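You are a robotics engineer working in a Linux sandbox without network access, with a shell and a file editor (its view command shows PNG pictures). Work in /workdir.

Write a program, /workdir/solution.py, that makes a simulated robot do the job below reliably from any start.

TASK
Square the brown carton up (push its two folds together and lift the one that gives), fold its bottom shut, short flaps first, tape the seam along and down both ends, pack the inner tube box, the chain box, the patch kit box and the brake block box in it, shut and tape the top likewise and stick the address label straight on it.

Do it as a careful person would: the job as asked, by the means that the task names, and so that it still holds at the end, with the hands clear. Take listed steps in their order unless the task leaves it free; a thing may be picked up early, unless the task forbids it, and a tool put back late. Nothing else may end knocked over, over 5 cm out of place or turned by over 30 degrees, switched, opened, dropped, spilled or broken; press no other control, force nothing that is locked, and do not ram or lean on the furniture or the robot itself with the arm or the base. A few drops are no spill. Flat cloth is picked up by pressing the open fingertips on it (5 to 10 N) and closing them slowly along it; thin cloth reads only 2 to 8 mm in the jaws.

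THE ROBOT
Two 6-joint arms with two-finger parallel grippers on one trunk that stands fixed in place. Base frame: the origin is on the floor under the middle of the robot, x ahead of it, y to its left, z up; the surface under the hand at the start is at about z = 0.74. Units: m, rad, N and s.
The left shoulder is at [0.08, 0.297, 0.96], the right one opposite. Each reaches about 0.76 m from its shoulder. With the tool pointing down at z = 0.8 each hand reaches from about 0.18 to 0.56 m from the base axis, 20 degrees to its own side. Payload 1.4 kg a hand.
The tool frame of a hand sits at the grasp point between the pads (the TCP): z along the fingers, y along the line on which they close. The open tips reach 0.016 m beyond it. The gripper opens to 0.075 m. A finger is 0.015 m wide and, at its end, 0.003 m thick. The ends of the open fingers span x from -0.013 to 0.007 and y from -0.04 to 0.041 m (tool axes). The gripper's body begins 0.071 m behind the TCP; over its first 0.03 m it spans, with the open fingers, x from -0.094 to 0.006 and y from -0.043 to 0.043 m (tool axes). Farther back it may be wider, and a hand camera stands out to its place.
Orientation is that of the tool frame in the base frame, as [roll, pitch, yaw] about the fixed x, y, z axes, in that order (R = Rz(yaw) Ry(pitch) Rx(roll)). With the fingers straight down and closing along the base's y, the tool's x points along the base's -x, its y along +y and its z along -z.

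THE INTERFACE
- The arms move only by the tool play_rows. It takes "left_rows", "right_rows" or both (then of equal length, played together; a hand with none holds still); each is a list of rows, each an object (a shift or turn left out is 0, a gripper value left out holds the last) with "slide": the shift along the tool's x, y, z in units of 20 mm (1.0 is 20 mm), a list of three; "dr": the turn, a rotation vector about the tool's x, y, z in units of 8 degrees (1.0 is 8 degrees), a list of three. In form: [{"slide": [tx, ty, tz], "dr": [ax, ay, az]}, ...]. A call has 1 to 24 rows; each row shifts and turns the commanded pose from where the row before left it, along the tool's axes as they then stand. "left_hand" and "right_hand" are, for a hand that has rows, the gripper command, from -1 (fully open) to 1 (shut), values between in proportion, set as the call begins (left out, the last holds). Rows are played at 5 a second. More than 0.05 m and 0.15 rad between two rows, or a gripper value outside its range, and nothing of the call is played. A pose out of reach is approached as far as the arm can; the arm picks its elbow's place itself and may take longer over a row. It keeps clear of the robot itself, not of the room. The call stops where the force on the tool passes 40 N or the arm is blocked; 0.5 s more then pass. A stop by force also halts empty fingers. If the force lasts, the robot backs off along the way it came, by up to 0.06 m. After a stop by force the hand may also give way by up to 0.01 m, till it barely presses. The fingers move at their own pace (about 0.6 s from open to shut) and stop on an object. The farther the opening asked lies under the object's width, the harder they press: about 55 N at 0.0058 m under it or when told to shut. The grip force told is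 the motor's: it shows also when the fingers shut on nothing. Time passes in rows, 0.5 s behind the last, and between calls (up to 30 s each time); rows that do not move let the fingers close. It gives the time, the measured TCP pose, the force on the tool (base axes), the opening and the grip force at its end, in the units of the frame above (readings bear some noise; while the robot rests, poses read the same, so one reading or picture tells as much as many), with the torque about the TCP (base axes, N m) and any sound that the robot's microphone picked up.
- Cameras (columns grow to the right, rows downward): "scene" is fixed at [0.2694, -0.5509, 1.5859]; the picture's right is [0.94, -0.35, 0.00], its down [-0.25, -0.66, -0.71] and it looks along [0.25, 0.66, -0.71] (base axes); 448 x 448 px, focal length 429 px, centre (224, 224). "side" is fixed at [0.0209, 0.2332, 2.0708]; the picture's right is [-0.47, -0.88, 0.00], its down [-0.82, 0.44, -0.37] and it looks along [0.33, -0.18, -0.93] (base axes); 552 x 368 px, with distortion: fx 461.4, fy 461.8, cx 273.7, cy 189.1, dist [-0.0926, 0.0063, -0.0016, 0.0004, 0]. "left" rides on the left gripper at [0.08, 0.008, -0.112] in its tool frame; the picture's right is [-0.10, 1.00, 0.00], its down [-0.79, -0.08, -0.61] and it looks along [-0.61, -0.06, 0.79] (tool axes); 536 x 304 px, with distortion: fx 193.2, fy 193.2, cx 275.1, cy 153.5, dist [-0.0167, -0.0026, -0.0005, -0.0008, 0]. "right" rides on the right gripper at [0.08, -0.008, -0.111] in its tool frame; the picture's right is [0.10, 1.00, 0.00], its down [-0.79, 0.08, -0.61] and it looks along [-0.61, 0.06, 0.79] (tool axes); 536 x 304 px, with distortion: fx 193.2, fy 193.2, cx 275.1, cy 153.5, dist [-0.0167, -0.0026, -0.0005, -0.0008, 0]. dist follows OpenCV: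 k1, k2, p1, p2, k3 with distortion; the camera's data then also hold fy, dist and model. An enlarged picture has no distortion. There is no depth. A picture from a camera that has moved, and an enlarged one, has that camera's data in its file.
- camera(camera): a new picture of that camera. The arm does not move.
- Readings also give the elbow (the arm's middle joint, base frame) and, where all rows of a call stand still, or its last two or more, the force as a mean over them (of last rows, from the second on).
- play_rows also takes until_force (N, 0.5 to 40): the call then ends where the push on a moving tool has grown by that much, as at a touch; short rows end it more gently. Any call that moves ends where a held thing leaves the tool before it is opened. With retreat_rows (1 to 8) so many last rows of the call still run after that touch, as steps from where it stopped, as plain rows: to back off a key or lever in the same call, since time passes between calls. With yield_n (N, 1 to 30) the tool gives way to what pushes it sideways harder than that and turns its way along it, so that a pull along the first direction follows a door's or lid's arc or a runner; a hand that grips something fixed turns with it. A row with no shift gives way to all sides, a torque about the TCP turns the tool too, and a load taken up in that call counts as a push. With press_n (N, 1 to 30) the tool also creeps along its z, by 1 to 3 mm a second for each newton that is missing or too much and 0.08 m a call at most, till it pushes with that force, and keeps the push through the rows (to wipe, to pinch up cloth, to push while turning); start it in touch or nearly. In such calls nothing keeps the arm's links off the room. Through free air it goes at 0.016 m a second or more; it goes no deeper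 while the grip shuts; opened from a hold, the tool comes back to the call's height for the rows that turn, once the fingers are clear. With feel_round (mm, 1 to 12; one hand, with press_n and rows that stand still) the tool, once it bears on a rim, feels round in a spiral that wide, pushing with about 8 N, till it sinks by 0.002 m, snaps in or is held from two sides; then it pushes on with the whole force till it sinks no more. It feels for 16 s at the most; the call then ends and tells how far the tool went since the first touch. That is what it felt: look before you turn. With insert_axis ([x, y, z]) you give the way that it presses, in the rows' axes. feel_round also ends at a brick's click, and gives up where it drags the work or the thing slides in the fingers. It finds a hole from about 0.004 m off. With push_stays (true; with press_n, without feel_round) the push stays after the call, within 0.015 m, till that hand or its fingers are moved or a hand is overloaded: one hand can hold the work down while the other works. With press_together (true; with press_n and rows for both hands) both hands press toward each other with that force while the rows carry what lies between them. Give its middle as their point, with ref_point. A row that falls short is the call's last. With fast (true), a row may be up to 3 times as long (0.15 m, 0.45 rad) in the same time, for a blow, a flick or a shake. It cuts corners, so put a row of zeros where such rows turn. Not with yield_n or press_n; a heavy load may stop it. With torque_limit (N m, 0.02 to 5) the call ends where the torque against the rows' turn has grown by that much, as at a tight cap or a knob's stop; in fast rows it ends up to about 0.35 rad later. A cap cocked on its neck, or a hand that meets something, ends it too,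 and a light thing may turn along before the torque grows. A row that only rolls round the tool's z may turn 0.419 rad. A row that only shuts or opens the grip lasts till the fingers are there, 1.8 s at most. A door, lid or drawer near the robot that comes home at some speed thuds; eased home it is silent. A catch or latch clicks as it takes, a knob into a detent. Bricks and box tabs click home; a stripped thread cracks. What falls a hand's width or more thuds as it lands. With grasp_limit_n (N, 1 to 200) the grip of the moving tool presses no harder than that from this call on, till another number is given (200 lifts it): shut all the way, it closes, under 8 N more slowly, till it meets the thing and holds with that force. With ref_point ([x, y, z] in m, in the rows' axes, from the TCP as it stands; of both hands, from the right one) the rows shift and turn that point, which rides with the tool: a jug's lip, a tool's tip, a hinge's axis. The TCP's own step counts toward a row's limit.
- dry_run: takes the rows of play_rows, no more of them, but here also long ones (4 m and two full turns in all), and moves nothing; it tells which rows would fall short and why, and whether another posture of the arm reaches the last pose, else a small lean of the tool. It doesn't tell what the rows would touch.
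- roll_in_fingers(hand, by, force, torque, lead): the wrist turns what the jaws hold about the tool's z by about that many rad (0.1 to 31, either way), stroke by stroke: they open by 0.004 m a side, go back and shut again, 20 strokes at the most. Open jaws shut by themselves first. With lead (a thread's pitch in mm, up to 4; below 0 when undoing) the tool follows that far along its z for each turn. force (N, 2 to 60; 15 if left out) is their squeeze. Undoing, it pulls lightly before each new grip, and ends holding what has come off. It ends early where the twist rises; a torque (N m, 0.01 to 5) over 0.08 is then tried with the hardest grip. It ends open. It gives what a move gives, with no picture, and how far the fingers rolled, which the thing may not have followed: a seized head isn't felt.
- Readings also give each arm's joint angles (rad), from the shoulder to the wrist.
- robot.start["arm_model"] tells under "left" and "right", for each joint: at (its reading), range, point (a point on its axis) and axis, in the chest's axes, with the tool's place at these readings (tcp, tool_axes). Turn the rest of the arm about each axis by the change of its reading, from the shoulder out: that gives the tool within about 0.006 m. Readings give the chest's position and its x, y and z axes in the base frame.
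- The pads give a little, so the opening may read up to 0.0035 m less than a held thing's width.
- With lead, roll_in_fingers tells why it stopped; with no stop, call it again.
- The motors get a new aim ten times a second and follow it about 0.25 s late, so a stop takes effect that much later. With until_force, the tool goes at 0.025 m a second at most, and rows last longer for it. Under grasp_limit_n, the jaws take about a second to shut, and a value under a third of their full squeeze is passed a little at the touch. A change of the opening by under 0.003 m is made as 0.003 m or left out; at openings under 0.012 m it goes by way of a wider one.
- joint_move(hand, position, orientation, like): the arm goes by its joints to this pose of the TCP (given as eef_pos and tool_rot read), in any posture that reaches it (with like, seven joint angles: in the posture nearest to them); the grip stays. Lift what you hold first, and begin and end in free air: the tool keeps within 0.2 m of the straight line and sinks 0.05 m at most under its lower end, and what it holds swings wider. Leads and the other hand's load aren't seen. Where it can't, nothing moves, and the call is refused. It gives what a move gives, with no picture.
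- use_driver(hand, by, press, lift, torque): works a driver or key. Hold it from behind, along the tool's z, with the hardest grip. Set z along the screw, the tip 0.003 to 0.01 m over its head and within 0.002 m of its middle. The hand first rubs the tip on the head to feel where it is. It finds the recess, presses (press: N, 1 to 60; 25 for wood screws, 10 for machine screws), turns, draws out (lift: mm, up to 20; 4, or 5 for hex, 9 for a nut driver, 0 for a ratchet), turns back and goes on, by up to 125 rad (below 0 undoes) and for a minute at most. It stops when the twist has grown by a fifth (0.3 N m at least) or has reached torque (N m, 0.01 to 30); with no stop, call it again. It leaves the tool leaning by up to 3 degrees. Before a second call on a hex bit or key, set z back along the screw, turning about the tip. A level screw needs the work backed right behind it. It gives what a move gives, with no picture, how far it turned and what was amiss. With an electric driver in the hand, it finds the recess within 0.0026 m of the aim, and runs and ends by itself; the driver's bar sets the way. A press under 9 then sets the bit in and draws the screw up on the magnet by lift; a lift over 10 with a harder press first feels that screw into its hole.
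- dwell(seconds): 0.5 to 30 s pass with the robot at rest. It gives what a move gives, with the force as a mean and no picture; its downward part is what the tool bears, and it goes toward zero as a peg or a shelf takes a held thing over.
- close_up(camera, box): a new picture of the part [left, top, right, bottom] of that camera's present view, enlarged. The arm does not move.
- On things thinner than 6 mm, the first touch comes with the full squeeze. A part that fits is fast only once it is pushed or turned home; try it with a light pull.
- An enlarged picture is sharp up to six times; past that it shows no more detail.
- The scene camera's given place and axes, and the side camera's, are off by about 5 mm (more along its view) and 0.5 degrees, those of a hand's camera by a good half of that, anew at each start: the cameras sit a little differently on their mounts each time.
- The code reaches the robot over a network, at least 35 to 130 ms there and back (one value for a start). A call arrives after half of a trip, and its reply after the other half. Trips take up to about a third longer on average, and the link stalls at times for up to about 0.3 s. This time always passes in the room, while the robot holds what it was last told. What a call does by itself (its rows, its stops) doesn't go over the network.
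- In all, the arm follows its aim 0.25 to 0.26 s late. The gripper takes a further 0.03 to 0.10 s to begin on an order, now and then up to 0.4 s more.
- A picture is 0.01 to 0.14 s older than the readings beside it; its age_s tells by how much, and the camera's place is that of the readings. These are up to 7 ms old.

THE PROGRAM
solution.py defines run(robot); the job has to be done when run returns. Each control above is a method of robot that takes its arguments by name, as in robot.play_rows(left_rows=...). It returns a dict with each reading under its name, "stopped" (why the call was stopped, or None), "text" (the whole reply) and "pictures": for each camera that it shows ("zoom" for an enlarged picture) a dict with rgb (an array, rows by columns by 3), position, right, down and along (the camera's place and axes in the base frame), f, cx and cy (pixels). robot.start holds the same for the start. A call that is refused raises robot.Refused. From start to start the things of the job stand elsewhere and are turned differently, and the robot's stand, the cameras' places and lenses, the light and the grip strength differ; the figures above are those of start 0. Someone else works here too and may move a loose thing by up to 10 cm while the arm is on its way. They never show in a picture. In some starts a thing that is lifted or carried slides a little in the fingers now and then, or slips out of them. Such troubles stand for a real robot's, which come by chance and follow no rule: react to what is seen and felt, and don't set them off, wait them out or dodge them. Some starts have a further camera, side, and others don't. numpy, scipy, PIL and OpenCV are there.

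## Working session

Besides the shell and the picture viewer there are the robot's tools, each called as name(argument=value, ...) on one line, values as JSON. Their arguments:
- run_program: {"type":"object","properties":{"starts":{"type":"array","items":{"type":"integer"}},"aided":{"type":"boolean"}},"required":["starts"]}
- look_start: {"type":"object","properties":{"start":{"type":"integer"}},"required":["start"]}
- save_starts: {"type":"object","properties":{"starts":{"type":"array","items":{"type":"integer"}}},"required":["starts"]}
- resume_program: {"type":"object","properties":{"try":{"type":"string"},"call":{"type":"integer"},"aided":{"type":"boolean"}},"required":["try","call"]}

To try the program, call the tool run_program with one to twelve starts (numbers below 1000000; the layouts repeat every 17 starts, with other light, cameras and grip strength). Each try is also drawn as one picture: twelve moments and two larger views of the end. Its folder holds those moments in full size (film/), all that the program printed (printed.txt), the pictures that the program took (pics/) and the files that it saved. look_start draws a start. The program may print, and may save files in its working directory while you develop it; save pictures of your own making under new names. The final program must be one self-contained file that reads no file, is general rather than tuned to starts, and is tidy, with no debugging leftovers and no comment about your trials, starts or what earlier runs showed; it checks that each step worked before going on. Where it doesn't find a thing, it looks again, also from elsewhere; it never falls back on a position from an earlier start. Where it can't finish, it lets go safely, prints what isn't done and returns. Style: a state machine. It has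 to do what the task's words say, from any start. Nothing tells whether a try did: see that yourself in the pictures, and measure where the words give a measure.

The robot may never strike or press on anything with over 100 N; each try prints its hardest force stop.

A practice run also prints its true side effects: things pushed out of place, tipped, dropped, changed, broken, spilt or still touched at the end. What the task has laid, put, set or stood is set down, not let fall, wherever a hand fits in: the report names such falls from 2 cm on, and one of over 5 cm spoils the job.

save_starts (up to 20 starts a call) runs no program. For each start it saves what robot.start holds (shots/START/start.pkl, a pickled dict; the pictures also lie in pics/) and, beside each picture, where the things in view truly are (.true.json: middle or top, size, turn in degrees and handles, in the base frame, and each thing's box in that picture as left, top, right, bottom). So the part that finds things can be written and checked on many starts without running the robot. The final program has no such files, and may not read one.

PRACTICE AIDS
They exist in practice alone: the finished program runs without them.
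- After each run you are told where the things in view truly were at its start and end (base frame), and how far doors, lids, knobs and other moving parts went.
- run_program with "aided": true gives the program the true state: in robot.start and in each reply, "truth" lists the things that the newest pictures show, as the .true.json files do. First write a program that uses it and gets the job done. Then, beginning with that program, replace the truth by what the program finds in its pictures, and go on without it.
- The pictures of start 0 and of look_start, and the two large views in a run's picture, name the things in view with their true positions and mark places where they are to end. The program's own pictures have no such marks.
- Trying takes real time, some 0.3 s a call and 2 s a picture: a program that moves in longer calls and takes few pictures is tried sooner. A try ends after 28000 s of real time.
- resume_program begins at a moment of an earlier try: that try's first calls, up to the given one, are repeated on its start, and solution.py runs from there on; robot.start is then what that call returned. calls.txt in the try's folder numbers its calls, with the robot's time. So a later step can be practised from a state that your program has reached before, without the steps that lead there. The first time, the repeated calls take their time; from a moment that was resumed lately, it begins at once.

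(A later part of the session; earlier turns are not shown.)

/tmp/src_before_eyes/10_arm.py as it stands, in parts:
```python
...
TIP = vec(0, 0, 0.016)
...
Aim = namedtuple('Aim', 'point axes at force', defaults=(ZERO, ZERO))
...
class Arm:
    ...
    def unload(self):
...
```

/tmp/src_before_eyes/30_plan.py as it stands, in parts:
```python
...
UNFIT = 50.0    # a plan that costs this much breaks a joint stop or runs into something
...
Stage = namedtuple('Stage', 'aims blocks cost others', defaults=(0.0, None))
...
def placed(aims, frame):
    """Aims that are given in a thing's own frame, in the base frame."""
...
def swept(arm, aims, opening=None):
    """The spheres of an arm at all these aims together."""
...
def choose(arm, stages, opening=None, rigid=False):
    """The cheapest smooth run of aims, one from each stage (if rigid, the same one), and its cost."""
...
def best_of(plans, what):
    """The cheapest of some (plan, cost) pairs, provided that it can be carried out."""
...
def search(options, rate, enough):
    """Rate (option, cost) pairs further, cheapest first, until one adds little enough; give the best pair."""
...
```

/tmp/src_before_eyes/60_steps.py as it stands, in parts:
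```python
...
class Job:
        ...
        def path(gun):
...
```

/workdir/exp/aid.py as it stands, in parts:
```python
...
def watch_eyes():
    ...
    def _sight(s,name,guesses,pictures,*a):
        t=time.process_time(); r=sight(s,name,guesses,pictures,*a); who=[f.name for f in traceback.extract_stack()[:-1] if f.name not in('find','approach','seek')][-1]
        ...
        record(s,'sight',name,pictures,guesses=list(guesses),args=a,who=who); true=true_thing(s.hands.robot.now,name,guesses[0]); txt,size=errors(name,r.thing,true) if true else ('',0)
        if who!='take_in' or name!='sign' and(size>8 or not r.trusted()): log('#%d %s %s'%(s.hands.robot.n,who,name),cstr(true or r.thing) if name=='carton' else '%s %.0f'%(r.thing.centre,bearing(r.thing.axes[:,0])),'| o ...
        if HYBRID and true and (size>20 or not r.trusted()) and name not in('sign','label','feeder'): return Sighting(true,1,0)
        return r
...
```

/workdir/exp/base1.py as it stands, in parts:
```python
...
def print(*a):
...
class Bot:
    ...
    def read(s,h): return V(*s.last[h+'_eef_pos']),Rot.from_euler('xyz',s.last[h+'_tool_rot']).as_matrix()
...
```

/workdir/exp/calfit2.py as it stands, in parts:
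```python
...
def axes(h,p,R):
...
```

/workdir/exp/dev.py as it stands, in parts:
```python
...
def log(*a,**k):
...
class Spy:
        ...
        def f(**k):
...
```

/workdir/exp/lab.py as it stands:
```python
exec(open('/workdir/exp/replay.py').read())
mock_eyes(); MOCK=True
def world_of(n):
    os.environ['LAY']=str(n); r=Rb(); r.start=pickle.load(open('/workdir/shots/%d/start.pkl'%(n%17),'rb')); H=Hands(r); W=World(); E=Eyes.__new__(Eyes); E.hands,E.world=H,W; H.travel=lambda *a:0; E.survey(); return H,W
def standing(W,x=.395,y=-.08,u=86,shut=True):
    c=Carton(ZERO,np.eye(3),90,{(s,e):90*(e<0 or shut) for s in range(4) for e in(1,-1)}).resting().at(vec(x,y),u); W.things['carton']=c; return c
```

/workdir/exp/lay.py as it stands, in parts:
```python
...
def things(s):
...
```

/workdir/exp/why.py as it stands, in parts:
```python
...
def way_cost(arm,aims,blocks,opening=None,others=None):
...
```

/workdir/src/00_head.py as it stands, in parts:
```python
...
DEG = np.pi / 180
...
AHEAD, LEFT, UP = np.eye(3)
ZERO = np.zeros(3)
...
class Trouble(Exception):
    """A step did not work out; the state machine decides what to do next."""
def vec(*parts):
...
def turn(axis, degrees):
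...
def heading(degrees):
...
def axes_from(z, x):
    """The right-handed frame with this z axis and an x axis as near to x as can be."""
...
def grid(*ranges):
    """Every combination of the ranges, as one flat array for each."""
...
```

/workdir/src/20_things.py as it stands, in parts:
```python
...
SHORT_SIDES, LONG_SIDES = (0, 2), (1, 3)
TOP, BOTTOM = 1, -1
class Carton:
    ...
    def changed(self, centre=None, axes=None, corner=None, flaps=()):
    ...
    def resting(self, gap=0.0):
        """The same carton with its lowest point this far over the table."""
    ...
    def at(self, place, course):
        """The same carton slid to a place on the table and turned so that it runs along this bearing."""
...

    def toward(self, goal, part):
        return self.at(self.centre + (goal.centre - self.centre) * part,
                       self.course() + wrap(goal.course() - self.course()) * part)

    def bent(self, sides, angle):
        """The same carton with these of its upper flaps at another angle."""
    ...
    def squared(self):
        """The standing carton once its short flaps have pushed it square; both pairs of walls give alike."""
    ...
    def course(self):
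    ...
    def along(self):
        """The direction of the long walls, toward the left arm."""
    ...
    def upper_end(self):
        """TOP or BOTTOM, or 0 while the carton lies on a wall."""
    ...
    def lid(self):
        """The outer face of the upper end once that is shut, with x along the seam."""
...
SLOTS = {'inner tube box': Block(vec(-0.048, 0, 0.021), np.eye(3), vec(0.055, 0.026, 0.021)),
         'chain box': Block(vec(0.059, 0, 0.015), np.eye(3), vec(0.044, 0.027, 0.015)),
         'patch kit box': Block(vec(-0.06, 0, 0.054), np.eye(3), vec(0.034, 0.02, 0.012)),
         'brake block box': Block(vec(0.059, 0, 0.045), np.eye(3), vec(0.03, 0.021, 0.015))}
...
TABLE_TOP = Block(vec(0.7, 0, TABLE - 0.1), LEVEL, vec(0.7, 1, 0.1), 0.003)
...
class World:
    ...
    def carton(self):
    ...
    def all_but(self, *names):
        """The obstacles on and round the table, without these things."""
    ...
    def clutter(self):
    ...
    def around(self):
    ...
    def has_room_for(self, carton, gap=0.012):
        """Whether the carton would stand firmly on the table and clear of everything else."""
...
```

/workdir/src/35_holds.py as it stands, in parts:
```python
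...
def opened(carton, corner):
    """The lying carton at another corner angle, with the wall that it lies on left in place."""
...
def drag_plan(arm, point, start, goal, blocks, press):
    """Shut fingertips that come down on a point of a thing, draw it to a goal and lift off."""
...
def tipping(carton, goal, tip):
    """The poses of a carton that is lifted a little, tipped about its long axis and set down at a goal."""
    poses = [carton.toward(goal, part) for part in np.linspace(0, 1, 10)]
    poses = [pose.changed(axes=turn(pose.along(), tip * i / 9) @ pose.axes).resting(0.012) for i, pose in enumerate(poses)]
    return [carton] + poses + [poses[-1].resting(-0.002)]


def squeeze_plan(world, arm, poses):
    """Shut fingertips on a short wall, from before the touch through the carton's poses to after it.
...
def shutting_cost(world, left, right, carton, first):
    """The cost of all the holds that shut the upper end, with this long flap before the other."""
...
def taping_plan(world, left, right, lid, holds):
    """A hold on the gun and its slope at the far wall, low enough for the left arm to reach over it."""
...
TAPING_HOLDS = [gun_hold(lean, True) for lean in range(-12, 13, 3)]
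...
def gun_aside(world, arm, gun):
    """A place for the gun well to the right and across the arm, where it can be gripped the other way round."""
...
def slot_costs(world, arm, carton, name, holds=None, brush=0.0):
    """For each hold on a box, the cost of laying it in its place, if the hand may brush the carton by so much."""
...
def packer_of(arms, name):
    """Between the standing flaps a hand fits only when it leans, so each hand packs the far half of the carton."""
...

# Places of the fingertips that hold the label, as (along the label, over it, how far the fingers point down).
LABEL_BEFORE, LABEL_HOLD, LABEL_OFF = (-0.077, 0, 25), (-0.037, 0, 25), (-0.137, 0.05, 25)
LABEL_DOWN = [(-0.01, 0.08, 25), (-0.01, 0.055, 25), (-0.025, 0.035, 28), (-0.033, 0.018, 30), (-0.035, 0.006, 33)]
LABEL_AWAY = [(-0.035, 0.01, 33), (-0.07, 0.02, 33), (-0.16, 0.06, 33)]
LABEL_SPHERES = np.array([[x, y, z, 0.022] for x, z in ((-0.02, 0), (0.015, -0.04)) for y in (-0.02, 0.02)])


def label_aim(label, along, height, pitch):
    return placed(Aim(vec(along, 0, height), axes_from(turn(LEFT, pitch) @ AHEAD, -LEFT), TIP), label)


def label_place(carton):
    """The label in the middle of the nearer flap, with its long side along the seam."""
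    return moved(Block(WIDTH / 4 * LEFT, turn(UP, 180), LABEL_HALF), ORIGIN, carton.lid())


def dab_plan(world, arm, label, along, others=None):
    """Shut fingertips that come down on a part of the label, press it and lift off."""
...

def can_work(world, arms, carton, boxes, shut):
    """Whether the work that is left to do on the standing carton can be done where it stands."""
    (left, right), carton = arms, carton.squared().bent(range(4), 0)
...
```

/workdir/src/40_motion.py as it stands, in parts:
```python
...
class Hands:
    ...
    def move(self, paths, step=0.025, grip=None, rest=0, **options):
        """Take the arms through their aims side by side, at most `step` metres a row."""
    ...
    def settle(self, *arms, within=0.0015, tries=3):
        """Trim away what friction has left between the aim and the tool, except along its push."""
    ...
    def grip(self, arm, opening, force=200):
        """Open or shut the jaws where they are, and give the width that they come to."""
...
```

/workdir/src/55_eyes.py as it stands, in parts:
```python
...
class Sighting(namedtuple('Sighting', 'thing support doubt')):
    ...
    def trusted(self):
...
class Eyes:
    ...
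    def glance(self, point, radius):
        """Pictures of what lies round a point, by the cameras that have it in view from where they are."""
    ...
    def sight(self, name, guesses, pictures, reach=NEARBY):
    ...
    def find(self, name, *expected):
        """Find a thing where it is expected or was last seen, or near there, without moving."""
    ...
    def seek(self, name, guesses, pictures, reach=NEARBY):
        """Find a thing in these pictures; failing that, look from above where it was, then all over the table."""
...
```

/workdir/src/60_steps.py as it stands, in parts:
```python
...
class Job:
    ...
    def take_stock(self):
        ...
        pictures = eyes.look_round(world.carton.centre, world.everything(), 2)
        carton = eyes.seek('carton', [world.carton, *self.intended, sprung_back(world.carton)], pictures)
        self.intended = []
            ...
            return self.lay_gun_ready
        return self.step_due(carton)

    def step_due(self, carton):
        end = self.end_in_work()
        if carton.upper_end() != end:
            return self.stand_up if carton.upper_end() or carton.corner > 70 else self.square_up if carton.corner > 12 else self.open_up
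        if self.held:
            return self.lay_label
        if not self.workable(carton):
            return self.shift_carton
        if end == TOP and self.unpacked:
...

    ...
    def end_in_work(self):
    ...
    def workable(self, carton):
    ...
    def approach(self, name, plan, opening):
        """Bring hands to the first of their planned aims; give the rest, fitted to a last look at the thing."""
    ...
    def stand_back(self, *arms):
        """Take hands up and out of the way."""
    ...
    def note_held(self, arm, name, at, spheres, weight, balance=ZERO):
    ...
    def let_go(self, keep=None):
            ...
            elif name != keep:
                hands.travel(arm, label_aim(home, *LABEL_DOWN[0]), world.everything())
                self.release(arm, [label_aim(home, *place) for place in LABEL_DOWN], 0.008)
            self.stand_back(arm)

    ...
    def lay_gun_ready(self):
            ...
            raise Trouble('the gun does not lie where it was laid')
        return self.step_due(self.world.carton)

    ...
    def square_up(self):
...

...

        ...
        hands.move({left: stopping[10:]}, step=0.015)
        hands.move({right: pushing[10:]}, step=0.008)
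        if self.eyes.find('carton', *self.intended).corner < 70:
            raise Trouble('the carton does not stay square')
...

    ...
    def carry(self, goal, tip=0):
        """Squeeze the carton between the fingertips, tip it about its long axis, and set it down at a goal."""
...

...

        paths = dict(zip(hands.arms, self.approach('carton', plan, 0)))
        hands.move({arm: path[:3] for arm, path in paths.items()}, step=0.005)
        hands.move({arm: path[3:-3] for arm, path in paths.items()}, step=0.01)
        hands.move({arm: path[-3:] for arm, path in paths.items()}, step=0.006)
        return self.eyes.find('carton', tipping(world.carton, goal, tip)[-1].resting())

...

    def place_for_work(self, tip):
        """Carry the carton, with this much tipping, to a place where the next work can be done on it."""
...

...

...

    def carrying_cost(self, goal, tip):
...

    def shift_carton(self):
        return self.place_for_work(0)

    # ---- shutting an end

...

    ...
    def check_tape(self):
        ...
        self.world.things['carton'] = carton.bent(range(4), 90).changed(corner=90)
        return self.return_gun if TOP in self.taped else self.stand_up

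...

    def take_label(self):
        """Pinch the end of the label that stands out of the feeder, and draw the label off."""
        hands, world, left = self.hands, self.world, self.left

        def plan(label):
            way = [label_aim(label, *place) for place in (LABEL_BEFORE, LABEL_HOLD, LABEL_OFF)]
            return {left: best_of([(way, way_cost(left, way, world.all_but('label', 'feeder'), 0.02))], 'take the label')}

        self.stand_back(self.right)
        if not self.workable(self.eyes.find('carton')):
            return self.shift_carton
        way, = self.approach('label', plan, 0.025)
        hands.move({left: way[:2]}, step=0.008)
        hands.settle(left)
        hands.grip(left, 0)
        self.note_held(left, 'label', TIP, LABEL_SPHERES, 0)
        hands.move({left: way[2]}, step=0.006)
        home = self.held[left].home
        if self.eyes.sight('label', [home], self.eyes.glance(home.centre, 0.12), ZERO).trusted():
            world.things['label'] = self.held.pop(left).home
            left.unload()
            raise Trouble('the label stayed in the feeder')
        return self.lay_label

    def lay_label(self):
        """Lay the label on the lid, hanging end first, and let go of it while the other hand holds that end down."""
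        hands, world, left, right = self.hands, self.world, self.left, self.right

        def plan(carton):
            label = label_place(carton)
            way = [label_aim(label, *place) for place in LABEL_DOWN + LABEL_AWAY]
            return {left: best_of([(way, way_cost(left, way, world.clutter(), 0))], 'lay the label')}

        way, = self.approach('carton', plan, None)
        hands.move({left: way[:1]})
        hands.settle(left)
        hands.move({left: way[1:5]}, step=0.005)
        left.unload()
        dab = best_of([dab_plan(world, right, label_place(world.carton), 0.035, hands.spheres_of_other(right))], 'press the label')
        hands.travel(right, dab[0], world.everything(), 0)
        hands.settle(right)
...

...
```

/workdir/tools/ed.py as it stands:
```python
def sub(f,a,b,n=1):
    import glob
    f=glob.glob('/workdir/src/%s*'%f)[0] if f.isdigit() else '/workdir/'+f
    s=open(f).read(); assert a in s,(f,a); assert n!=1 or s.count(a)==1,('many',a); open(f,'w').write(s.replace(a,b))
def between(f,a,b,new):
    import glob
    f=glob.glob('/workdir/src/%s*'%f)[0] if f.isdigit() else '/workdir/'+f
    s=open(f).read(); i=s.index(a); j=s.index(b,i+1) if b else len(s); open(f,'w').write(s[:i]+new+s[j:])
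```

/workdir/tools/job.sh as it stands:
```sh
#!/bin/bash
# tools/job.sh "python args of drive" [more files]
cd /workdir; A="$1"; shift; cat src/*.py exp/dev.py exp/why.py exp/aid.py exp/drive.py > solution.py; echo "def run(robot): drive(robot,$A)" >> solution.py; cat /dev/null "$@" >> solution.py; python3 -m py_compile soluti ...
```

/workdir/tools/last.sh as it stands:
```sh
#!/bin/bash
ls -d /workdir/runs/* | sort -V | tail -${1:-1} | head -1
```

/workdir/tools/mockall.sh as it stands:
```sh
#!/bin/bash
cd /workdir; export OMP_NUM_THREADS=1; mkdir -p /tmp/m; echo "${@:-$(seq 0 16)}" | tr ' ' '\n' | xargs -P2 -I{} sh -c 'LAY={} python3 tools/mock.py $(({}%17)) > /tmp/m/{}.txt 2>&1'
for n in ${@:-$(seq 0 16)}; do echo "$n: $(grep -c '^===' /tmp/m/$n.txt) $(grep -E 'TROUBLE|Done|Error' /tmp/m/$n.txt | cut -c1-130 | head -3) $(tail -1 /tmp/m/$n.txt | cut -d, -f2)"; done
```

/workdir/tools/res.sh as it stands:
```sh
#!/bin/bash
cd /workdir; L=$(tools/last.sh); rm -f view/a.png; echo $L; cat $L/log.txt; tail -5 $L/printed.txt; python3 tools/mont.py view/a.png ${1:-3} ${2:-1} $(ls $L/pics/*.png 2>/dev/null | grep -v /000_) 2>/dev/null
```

```bash
cd /workdir; cat > /tmp/t10.py <<'EOF'
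exec(open('/workdir/exp/lab.py').read()); exec(open('/workdir/exp/why.py').read())
def la(label,hold,along,height,pitch): return placed(Aim(vec(along,0,height),turn(LEFT,pitch)@hold,TIP),label)
Y=(-30,-20,-10,0,10); holds=[(f,y*-f,turn(UP,y*-f)@axes_from(AHEAD,f*LEFT)) for f in(-1,) for y in Y]
for n in (6,23,40,13,12):
  H,W=world_of(n);[W.things.pop(k) for k in SLOTS]
  for y in(-.08,-.14):
    c=standing(W,y=y);  L=W.things['label']; B=W.all_but('label','feeder')+[TABLE_TOP,W.things['feeder']._replace(margin=-.004)]
    print('%2d'%n,y,' | '.join(' '.join('%3.0f'%min(way_cost(H.left,[la(L,h,-.07,0,p),la(L,h,-.037,0,p),la(L,h,a,b,p)],B,.02) for a,b in((-.137,.05),(-.1,.08),(-.06,.1))) for _,_,h in holds) for p in(25,18,10,3,-4)))
H,W=world_of(6);[W.things.pop(k) for k in SLOTS]; c=standing(W,y=-.14);  L=W.things['label']; B=W.all_but('label','feeder')+[TABLE_TOP,W.things['feeder']._replace(margin=-.004)]
WHY.clear()
for p in(18,10,3): h=holds[1][2]; way_cost(H.left,[la(L,h,-.07,0,p),la(L,h,-.037,0,p),la(L,h,-.1,.08,p)],B,.02)
print(*WHY,sep='\n')
EOF
python3 /tmp/t10.py
```

```text
 6 -0.08   1  86 104 109 119 |   1   2 154 175 183 | 154  91  91  92 176 | 158 179 177  89  71 | 180 201 200 196 181
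 6 -0.14   1  86 104 109 119 |   1   1  69 105 115 |  86   2   0   2 107 |  90  89  87   2   1 | 112 112 110 110 178
23 -0.08   0   0   1 104 112 |   0   1  86  71 177 |  68  90  91  90 156 | 137 158  91  87  71 | 157 179 178 174 159
23 -0.14   0   0   1 104 112 |   0   0   0   2 109 |   1   0   0   0  87 |  69  68   1   0   1 |  89  89  88  88 156
40 -0.08   0   1  86 108 120 |   1   1  87 174 184 | 155 158  92  91 178 | 161 180 178 156  73 | 183 204 202 199 204
40 -0.14   0   1  86 108 120 |   1   0   1 104 116 |  87  69   0   1 108 |  92  90  88  69   2 | 115 114 113 113 203
13 -0.08  70  69   1   1 105 | 163 164 159  70 157 | 195 218 200 191 179 | 207 232 234 227 215 | 218 245 265 260 252
13 -0.14  70  69   1   1 104 | 163 164 159  70  69 | 195 218 200 191 161 | 207 232 234 227 214 | 218 245 265 260 251
12 -0.08  90  89  69   0  69 | 167 168 163  89   1 | 200 206 220 176 161 | 212 237 236 227 196 | 223 249 267 243 217
12 -0.14  90  89  69   0  69 | 167 168 163  89   1 | 200 206 220 176 161 | 212 237 236 227 196 | 223 249 267 243 217
<module> left 106 of 3: 0:joints[-26  62 130 -98  34 -97]; 1:joints[-21  62 125 -94  30 -97]; 2:joints[-30  41 141 -89  39 -97]
```

```bash
cd /workdir/tools; python3 - <<'EOF'
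from ed import *
between('35','# Places of the fingertips that hold the label','def label_place','''# Places of the fingertips that hold the label, as (along the label, over it, how far the fingers point down).
LABEL_DOWN = [(0.027, 0.08, 25), (0.027, 0.055, 25), (0.012, 0.035, 28), (0.004, 0.018, 30), (0.002, 0.006, 33)]
LABEL_AWAY = [(0.002, 0.01, 33), (-0.033, 0.02, 33), (-0.1, 0.06, 33)]
LABEL_SPHERES = np.array([[x, y, z, 0.022] for x, z in ((-0.02, 0), (0.015, -0.04)) for y in (-0.02, 0.02)])


def label_hold(slant):
    """A hold on the label's free end, in its own frame, with the fingers at a slant to its length."""
    return Aim(np.multiply.outer(-0.037 - 0.0002 * np.abs(slant), AHEAD), axes_from(heading(slant), -LEFT), TIP)


def label_aim(label, hold, along, height, pitch):
    point = hold.point + np.multiply.outer(along, AHEAD) + np.multiply.outer(height, UP)
    return placed(Aim(point, turn(LEFT, pitch) @ hold.axes, TIP), label)


''')
between('35','def can_work',None,'''def laying_plan(world, arms, carton, hold):
    """The way on which the left hand lays the label, with room for the right one to hold it down."""
    (left, right), label = arms, label_place(carton)
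    way = [label_aim(label, hold, *place) for place in LABEL_DOWN + LABEL_AWAY]
    blocks = world.around() + [block._replace(margin=-0.005) for block in carton.bent(range(4), 90).blocks()]
    return way, way_cost(left, way, blocks, 0) + dab_plan(world, right, label, 0.035, swept(left, way[4:5], 0))[1]


def peeling_plan(world, arms, carton):
    """A hold with which the label can also be laid, and the way that takes it off the feeder."""
    label, options = world.things['label'], []
    blocks = [TABLE_TOP, world.things['feeder']._replace(margin=-0.008)] + world.all_but('label', 'feeder', 'carton')
    pitch, rise = grid((10, 15, 20, 25, 30, 35), (27, 50, 75))
    for slant in range(-30, 31, 10):
        places = (-0.035, 0), (0, 0), (-0.11 * np.cos(rise * DEG), 0.11 * np.sin(rise * DEG))
        way, cost = choose(arms[0], [Stage(label_aim(label, label_hold(slant), *place, pitch), blocks + carton.blocks(),
                                           np.abs(pitch - 25) / 20 + rise / 100) for place in places], 0.02, rigid=True)
        options.append(((label_hold(slant), way), cost + abs(slant - 10) / 20))
    return search(options, lambda option: (option, laying_plan(world, arms, carton, option[0])[1]), 3)


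def can_work(world, arms, carton, boxes, shut):
    """Whether the work that is left to do on the standing carton can be done where it stands."""
    (left, right), carton = arms, carton.squared().bent(range(4), 0)
    steps = [lambda name=name: slot_costs(world, packer_of(arms, name), carton, name).min() for name in boxes]
    if shut and 'label' in world.things:
        steps += [lambda: peeling_plan(world, arms, carton.bent(range(4), 90))[1]]
    if not shut:
        steps += [lambda: taping_plan(world, left, right, carton.lid(), TAPING_HOLDS)[1],
                  lambda: min(shutting_cost(world, left, right, carton, first) for first in LONG_SIDES)]
    return all(step() < UNFIT for step in steps)
''')
sub('60','label_aim(home, *LABEL_DOWN[0])','label_aim(home, hold, *LABEL_DOWN[0])')
sub('60','label_aim(home, *place)','label_aim(home, hold, *place)')
between('60','    def take_label(self)','''        hands.move({left: way[:1]})''','''    def take_label(self):
        """Pinch the end of the label that stands out of the feeder, and draw the label off."""
        hands, world, left, hold = self.hands, self.world, self.left, None

        def plan(label):
            nonlocal hold
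            hold, way = best_of([peeling_plan(world, hands.arms, world.carton)], 'take the label')
            return {left: way}

        self.stand_back(self.right)
        if not self.workable(self.eyes.find('carton')):
            return self.shift_carton
        way, = self.approach('label', plan, 0.025)
        hands.move({left: way[:2]}, step=0.008)
        hands.settle(left)
        hands.grip(left, 0)
        self.note_held(left, 'label', TIP, LABEL_SPHERES, 0)
        self.held[left] = self.held[left]._replace(hold=hold)
        hands.move({left: way[2]}, step=0.006)
        home = self.held[left].home
        if self.eyes.sight('label', [home], self.eyes.glance(home.centre, 0.12), ZERO).trusted():
            world.things['label'] = self.held.pop(left).home
            left.unload()
            raise Trouble('the label stayed in the feeder')
        return self.lay_label

    def draw_carton(self):
        """With the label in the left hand, draw the carton by its lid to where the label can be laid."""
        hands, world, hold = self.hands, self.world, self.held[self.left].hold
        poses = [world.carton.at(vec(x, y), world.carton.course()) for x, y in
                 zip(*grid(np.arange(0.28, 0.52, 0.03), np.arange(-0.24, 0.1, 0.04)))]
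        goal = best_of([(pose, laying_plan(world, hands.arms, pose, hold)[1] + UNFIT * (not world.has_room_for(pose)))
                        for pose in poses], 'lay the label')
        way, = self.approach('carton', lambda carton: {self.right: best_of(
            [drag_plan(self.right, carton.lid().centre, carton, goal, world.clutter(), 10)], 'draw the carton')}, 0)
        hands.move({self.right: way}, step=0.008)
        self.eyes.find('carton', goal)
        self.stand_back(self.right)
        return self.lay_label

    def lay_label(self):
        """Lay the label on the lid, hanging end first, and let go of it while the other hand holds that end down."""
        hands, world, left, right = self.hands, self.world, self.left, self.right
        way, = self.approach('carton', lambda carton: {left: best_of(
            [laying_plan(world, hands.arms, carton, self.held[left].hold)], 'lay the label')}, None)
''')
sub('60','''        if self.held:
            return self.lay_label
''','''        if self.held:
            within_reach = laying_plan(self.world, self.hands.arms, carton, self.held[self.left].hold)[1] < UNFIT
            return self.lay_label if within_reach else self.draw_carton
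''')
EOF
cd ..; tools/job.sh "None,troubles=0"; time tools/mockall.sh
```

```text
Still running in the background as job /tmp/bash_jobs.1000/b1a2b5d9c399 (pid 13102).
```

```bash
cat /tmp/bash_jobs.1000/b1a2b5d9c399/stdout
```

```text
0: 29 TROUBLE no posture serves to lay the label #494 ['lay_label:2277', 'approach:1806', '<lambda>:2277', 'best_of:569']  cpu 83.5
1: 27 TROUBLE no posture serves to lay the label #497 ['lay_label:2277', 'approach:1806', '<lambda>:2277', 'best_of:569']  cpu 71.5
2: 27 TROUBLE no posture serves to lay the label #489 ['lay_label:2277', 'approach:1806', '<lambda>:2277', 'best_of:569']  cpu 66.7
3: 27 TROUBLE no posture serves to lay the label #484 ['lay_label:2277', 'approach:1806', '<lambda>:2277', 'best_of:569']  cpu 62.3
4: 29 TROUBLE no posture serves to lay the label #494 ['lay_label:2277', 'approach:1806', '<lambda>:2277', 'best_of:569']  cpu 91.7
5: 25 TROUBLE no posture serves to lay the label #444 ['lay_label:2277', 'approach:1806', '<lambda>:2277', 'best_of:569']  cpu 63.6
6: 27 TROUBLE no posture serves to lay the label #494 ['lay_label:2277', 'approach:1806', '<lambda>:2277', 'best_of:569']  cpu 89.2
7: 28 TROUBLE no posture serves to lay the label #477 ['lay_label:2277', 'approach:1806', '<lambda>:2277', 'best_of:569']  cpu 86.8
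8: 29 TROUBLE no posture serves to lay the label #503 ['lay_label:2277', 'approach:1806', '<lambda>:2277', 'best_of:569']  cpu 78.6
9: 26 TROUBLE no posture serves to lay the label #474 ['lay_label:2277', 'approach:1806', '<lambda>:2277', 'best_of:569']  cpu 68.7
10: 26 TROUBLE no posture serves to lay the label #461 ['lay_label:2277', 'approach:1806', '<lambda>:2277', 'best_of:569']  cpu 67.0
11: 28 TROUBLE no posture serves to lay the label #474 ['lay_label:2277', 'approach:1806', '<lambda>:2277', 'best_of:569']  cpu 79.2
12: 26 TROUBLE no posture serves to lay the label #476 ['lay_label:2277', 'approach:1806', '<lambda>:2277', 'best_of:569']  cpu 59.9
13: 26 TROUBLE no posture serves to lay the label #472 ['lay_label:2277', 'approach:1806', '<lambda>:2277', 'best_of:569']  cpu 62.6
14: 12 TROUBLE no posture serves to work on the carton #184 ['stand_up:2044', 'place_for_work:2027', 'best_of:569']  cpu 56.2
15: 28 TROUBLE no posture serves to lay the label #481 ['lay_label:2277', 'approach:1806', '<lambda>:2277', 'best_of:569']  cpu 73.5
16: 28 TROUBLE no posture serves to lay the label #476 ['lay_label:2277', 'approach:1806', '<lambda>:2277', 'best_of:569']  cpu 72.8
```

```bash
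cd /workdir/tools; python3 - <<'EOF'
from ed import *
sub('35','''    (left, right), label = arms, label_place(carton)
''','''    (left, right), label = map(copy, arms), label_place(carton)
    left.unload()
''')
EOF
cd ..; tail -5 /tmp/m/14.txt | cut -c1-200; cat > /tmp/t11.py <<'EOF'
exec(open('/workdir/exp/lab.py').read()); exec(open('/workdir/exp/why.py').read())
for n in eval(sys.argv[1]):
    H,W=world_of(n); W.things['gun']=gun_aside(W,H.right,W.things['gun']); o=[]
    for pose in eval(sys.argv[2]):
        c=standing(W,*pose,shut=False); b=c.changed(axes=turn(c.along(),180)@c.axes,flaps={k:0 for k in c.flaps}).resting()
        o.append(' '.join('%3.0f'%x for x in [slot_costs(W,packer_of(H.arms,k),c,k).min() for k in SLOTS]+[f(d) for d in(c,b) for f in(lambda c:taping_plan(W,*H.arms,c.lid(),TAPING_HOLDS)[1],lambda c:min(shutting_cost(W,*H.arms,c,f) for f in LONG_SIDES))])+' %d'%W.has_room_for(c,.02))
    print('%2d'%n,' | '.join(o),*[(a.offset[3:]/DEG).round().astype(int) for a in H.arms])
EOF
export OMP_NUM_THREADS=1; python3 /tmp/t11.py "range(10,22)" "[(.4,-.08,86)]" > /tmp/a.txt & python3 /tmp/t11.py "range(22,34)" "[(.4,-.08,86)]" > /tmp/b.txt; wait; cat /tmp/a.txt /tmp/b.txt
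```

```text
TROUBLE no posture serves to work on the carton #184 ['stand_up:2044', 'place_for_work:2027', 'best_of:569']
squeeze_plan left 63 of 16: 0:[0.32 0.16 0.76] sph37/49 -14mm; 1:[0.32 0.16 0.76] sph37/49 -2mm; 2:[0.32 0.16 0.76] sph37/49 -2mm
squeeze_plan left 63 of 16: 0:[0.32 0.16 0.76] sph37/49 -14mm; 1:[0.32 0.16 0.76] sph37/49 -2mm; 2:[0.32 0.16 0.76] sph37/49 -2mm
=== end #184
mock ok: 184 calls 1406 rows ~410 s, cpu 56.2
10   0   0   0   0   1  11   0  11 1 [1 0 0] [-1 -1 -2]
11   0   0   0   0   1  11   1  11 1 [-2  0 -2] [-6  3  0]
12   0   0   0   0   1  12   0  14 1 [ 2  3 -4] [3 0 1]
13   0   0   0   0   1  12   0  14 1 [0 2 1] [ 2  1 -1]
14   2   0   1   0   2  11   1  12 1 [-9 -1  4] [-3  4 -3]
15   0   0   0   0   3  11   0  12 1 [-2  1  2] [ 6  1 -2]
16   0   0   0   0   1  13   0  14 1 [ 3  3 -1] [-2  0 -3]
17   0   0   0   0   2  10   0  11 1 [-4 -3  0] [ 0 -4  3]
18   0   0   0   0   2  12   1  16 1 [-3  3  3] [ 9 -1  3]
19   0   0   0   0   1  11   0  12 1 [-2  1 -4] [ 1 -1  2]
20   0   0   0   0   1  11   0  11 0 [ 1  1 -1] [3 0 0]
21   0   0   0   0   1  11   0  11 1 [ 5  0 -2] [3 1 2]
22   0   0   0   0   3  11   1  12 1 [-2  2 -5] [-2  1  4]
23   1   0   0   0   2  11   0  12 1 [-7  1 -6] [ 2  0 -2]
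24   0   0   0   0   1  11   1  11 1 [-1 -1 -1] [-3  0  3]
25   1   0   0   0   2  11   0  12 1 [-7  0  3] [6 0 0]
26   0   0   0   0   1  11   0  12 1 [ 5  2 -1] [3 0 2]
27   0   0   0   0   1  13   0  14 1 [-3  1 -1] [-4 -1 -4]
28   0   0   0   0   1  11   0  12 1 [-2  0  3] [-1  2 -1]
29   0   0   0   0   1  11   0  11 1 [-1  0 -1] [-2 -1 -3]
30   0   0   0   0   1  11   0  12 1 [-1  0  7] [3 0 1]
31   0   0   0   0   2  11   1  12 1 [-3  1  1] [-3  3  4]
32   0   0   0   0   2  11   1  11 1 [ 2 -1 -5] [-3 -1  1]
33   0   0   0   0   1  10   0  11 1 [ 0 -3  3] [ 1 -2 -2]
```

```bash
cd /workdir/tools; python3 - <<'EOF'
from ed import *
between('60','    def place_for_work','    def shift_carton','''    def carrying_cost(self, carton, goal, tip):
        return sum(squeeze_plan(self.world, arm, tipping(carton, goal, tip))[1] for arm in self.hands.arms)

    def tip_due(self, carton):
        """By how much the carton has to be tipped to stand with the end up that is to be shut next."""
        return 0 if carton.upper_end() else 90 * np.sign(np.cross(self.end_in_work() * carton.axes[:, 2], UP) @ carton.along())

    def lay_on_side(self):
        """Tip the standing carton onto a wall, where it can then be stood on its other end."""
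        carton = self.world.carton

        def rate(option):
            pose, tip = option
            return option, self.carrying_cost(carton, pose, tip) + self.carrying_cost(pose, pose.tipped(tip), tip)

        options = [((pose, tip), cost) for tip in (90, -90) for pose, cost in self.places(carton.tipped(tip))]
        if self.carry(*best_of([search(options, rate, 6)], 'turn the carton')).upper_end():
            raise Trouble('the carton did not lie down')
        return self.stand_up

    def stand_up(self):
        """Stand the carton with the right end up, at a place where the next work can be done on it."""
        carton, tip = self.world.carton, self.tip_due(self.world.carton)

        def rate(pose):
            return pose, 0 if self.carrying_cost(carton, pose, tip) < UNFIT and self.workable(pose) else UNFIT

        goal = best_of([search(self.places(carton.tipped(tip)), rate, 0)], 'work on the carton')
        if self.carry(goal, tip).upper_end() != self.end_in_work():
            raise Trouble('the carton does not stand as it should')
        return self.step_due()

''')
between('60','    def shift_carton','    # ---- shutting an end','')
sub('60','self.shift_carton','self.stand_up',2)
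sub('20','''    def toward(self''','''    def tipped(self, angle):
        return self.changed(axes=turn(self.along(), angle) @ self.axes).resting()

    def toward(self''')
sub('35',"pose.changed(axes=turn(pose.along(), tip * i / 9) @ pose.axes).resting(0.012)","pose.tipped(tip * i / 9).resting(0.012)")
sub('60','''    def step_due(self, carton):
        end = self.end_in_work()
        if carton.upper_end() != end:
            return self.stand_up if carton.upper_end() or carton.corner > 70 else self.square_up if carton.corner > 12 else self.open_up
''','''    def step_due(self):
        carton, end = self.world.carton, self.end_in_work()
        if not carton.upper_end():
            return self.stand_up if carton.corner > 68 else self.square_up if carton.corner > 12 else self.open_up
        if carton.upper_end() != end:
            return self.lay_on_side
''')
sub('60',"self.step_due(self.world.carton)","self.step_due()")
sub('60',"self.step_due(carton)","self.step_due()")
sub('60',"carton = eyes.seek('carton'","eyes.seek('carton'")
sub('60',"if TOP in self.taped else self.stand_up","if TOP in self.taped else self.lay_on_side")
sub('60','''        hands.move({right: pushing[10:]}, step=0.008)
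        if self.eyes.find('carton', *self.intended).corner < 70:''','''        hands.move({right: pushing[10:13]}, step=0.008)
        hands.move({right: pushing[13:]}, step=0.006)
        if self.eyes.find('carton', *self.intended, opened(world.carton, 50)).corner < 68:''')
sub('60','''        hands.move({arm: path[:3] for arm''','''        self.intended = [tipping(world.carton, goal, tip)[-1].resting()]
        hands.move({arm: path[:3] for arm''')
sub('60',"return self.eyes.find('carton', tipping(world.carton, goal, tip)[-1].resting())","return self.eyes.find('carton', *self.intended, world.carton.toward(goal, 1))")
EOF
cd ..; cat > tools/sum.py <<'EOF'
"tools/sum.py first [last]: one short summary for each run"
import sys,glob,re,os
lo=int(sys.argv[1]); hi=int(sys.argv[2]) if len(sys.argv)>2 else 999
for d in sorted(glob.glob('/workdir/runs/*')):
    if not lo<=int(os.path.basename(d)[:3])<=hi or not os.path.exists(d+'/log.txt'): continue
    L=open(d+'/log.txt').read().split('\n'); print('##',os.path.basename(d),[l for l in L if l.startswith('=== #')][-1][4:40],'flags',sum('<<<<' in l for l in L))
    for i,l in enumerate(L):
        m=re.search(r'\| off (\d+)',l); big=re.search(r'<<<<(\d+)',l)
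        if 'TROUBLE' in l or 'Error' in l or l.startswith('   #') and not re.search(r"None \['heard: (rip|snap)[a-z, ]*'\]$",l) or 'thud' in l or m and int(m[1])>40 or big and int(big[1])>int(os.environ.get('BIG',16)) and 'take_label label' not in l: print('  ',re.sub(r' [TB]\d=(8[7-9]|90)\b','',l).strip()[:175])
EOF
sed -i "s/'<<<<' if size>8 else ''/'<<<<%.0f'%size if size>8 else ''/" exp/aid.py; tools/job.sh "None,troubles=0"; tools/mockall.sh 14 6; tools/job.sh "None,hybrid=True,troubles=4"
```

```text
14: 30 Done.  cpu 92.9
6: 30 Done.  cpu 81.3
```

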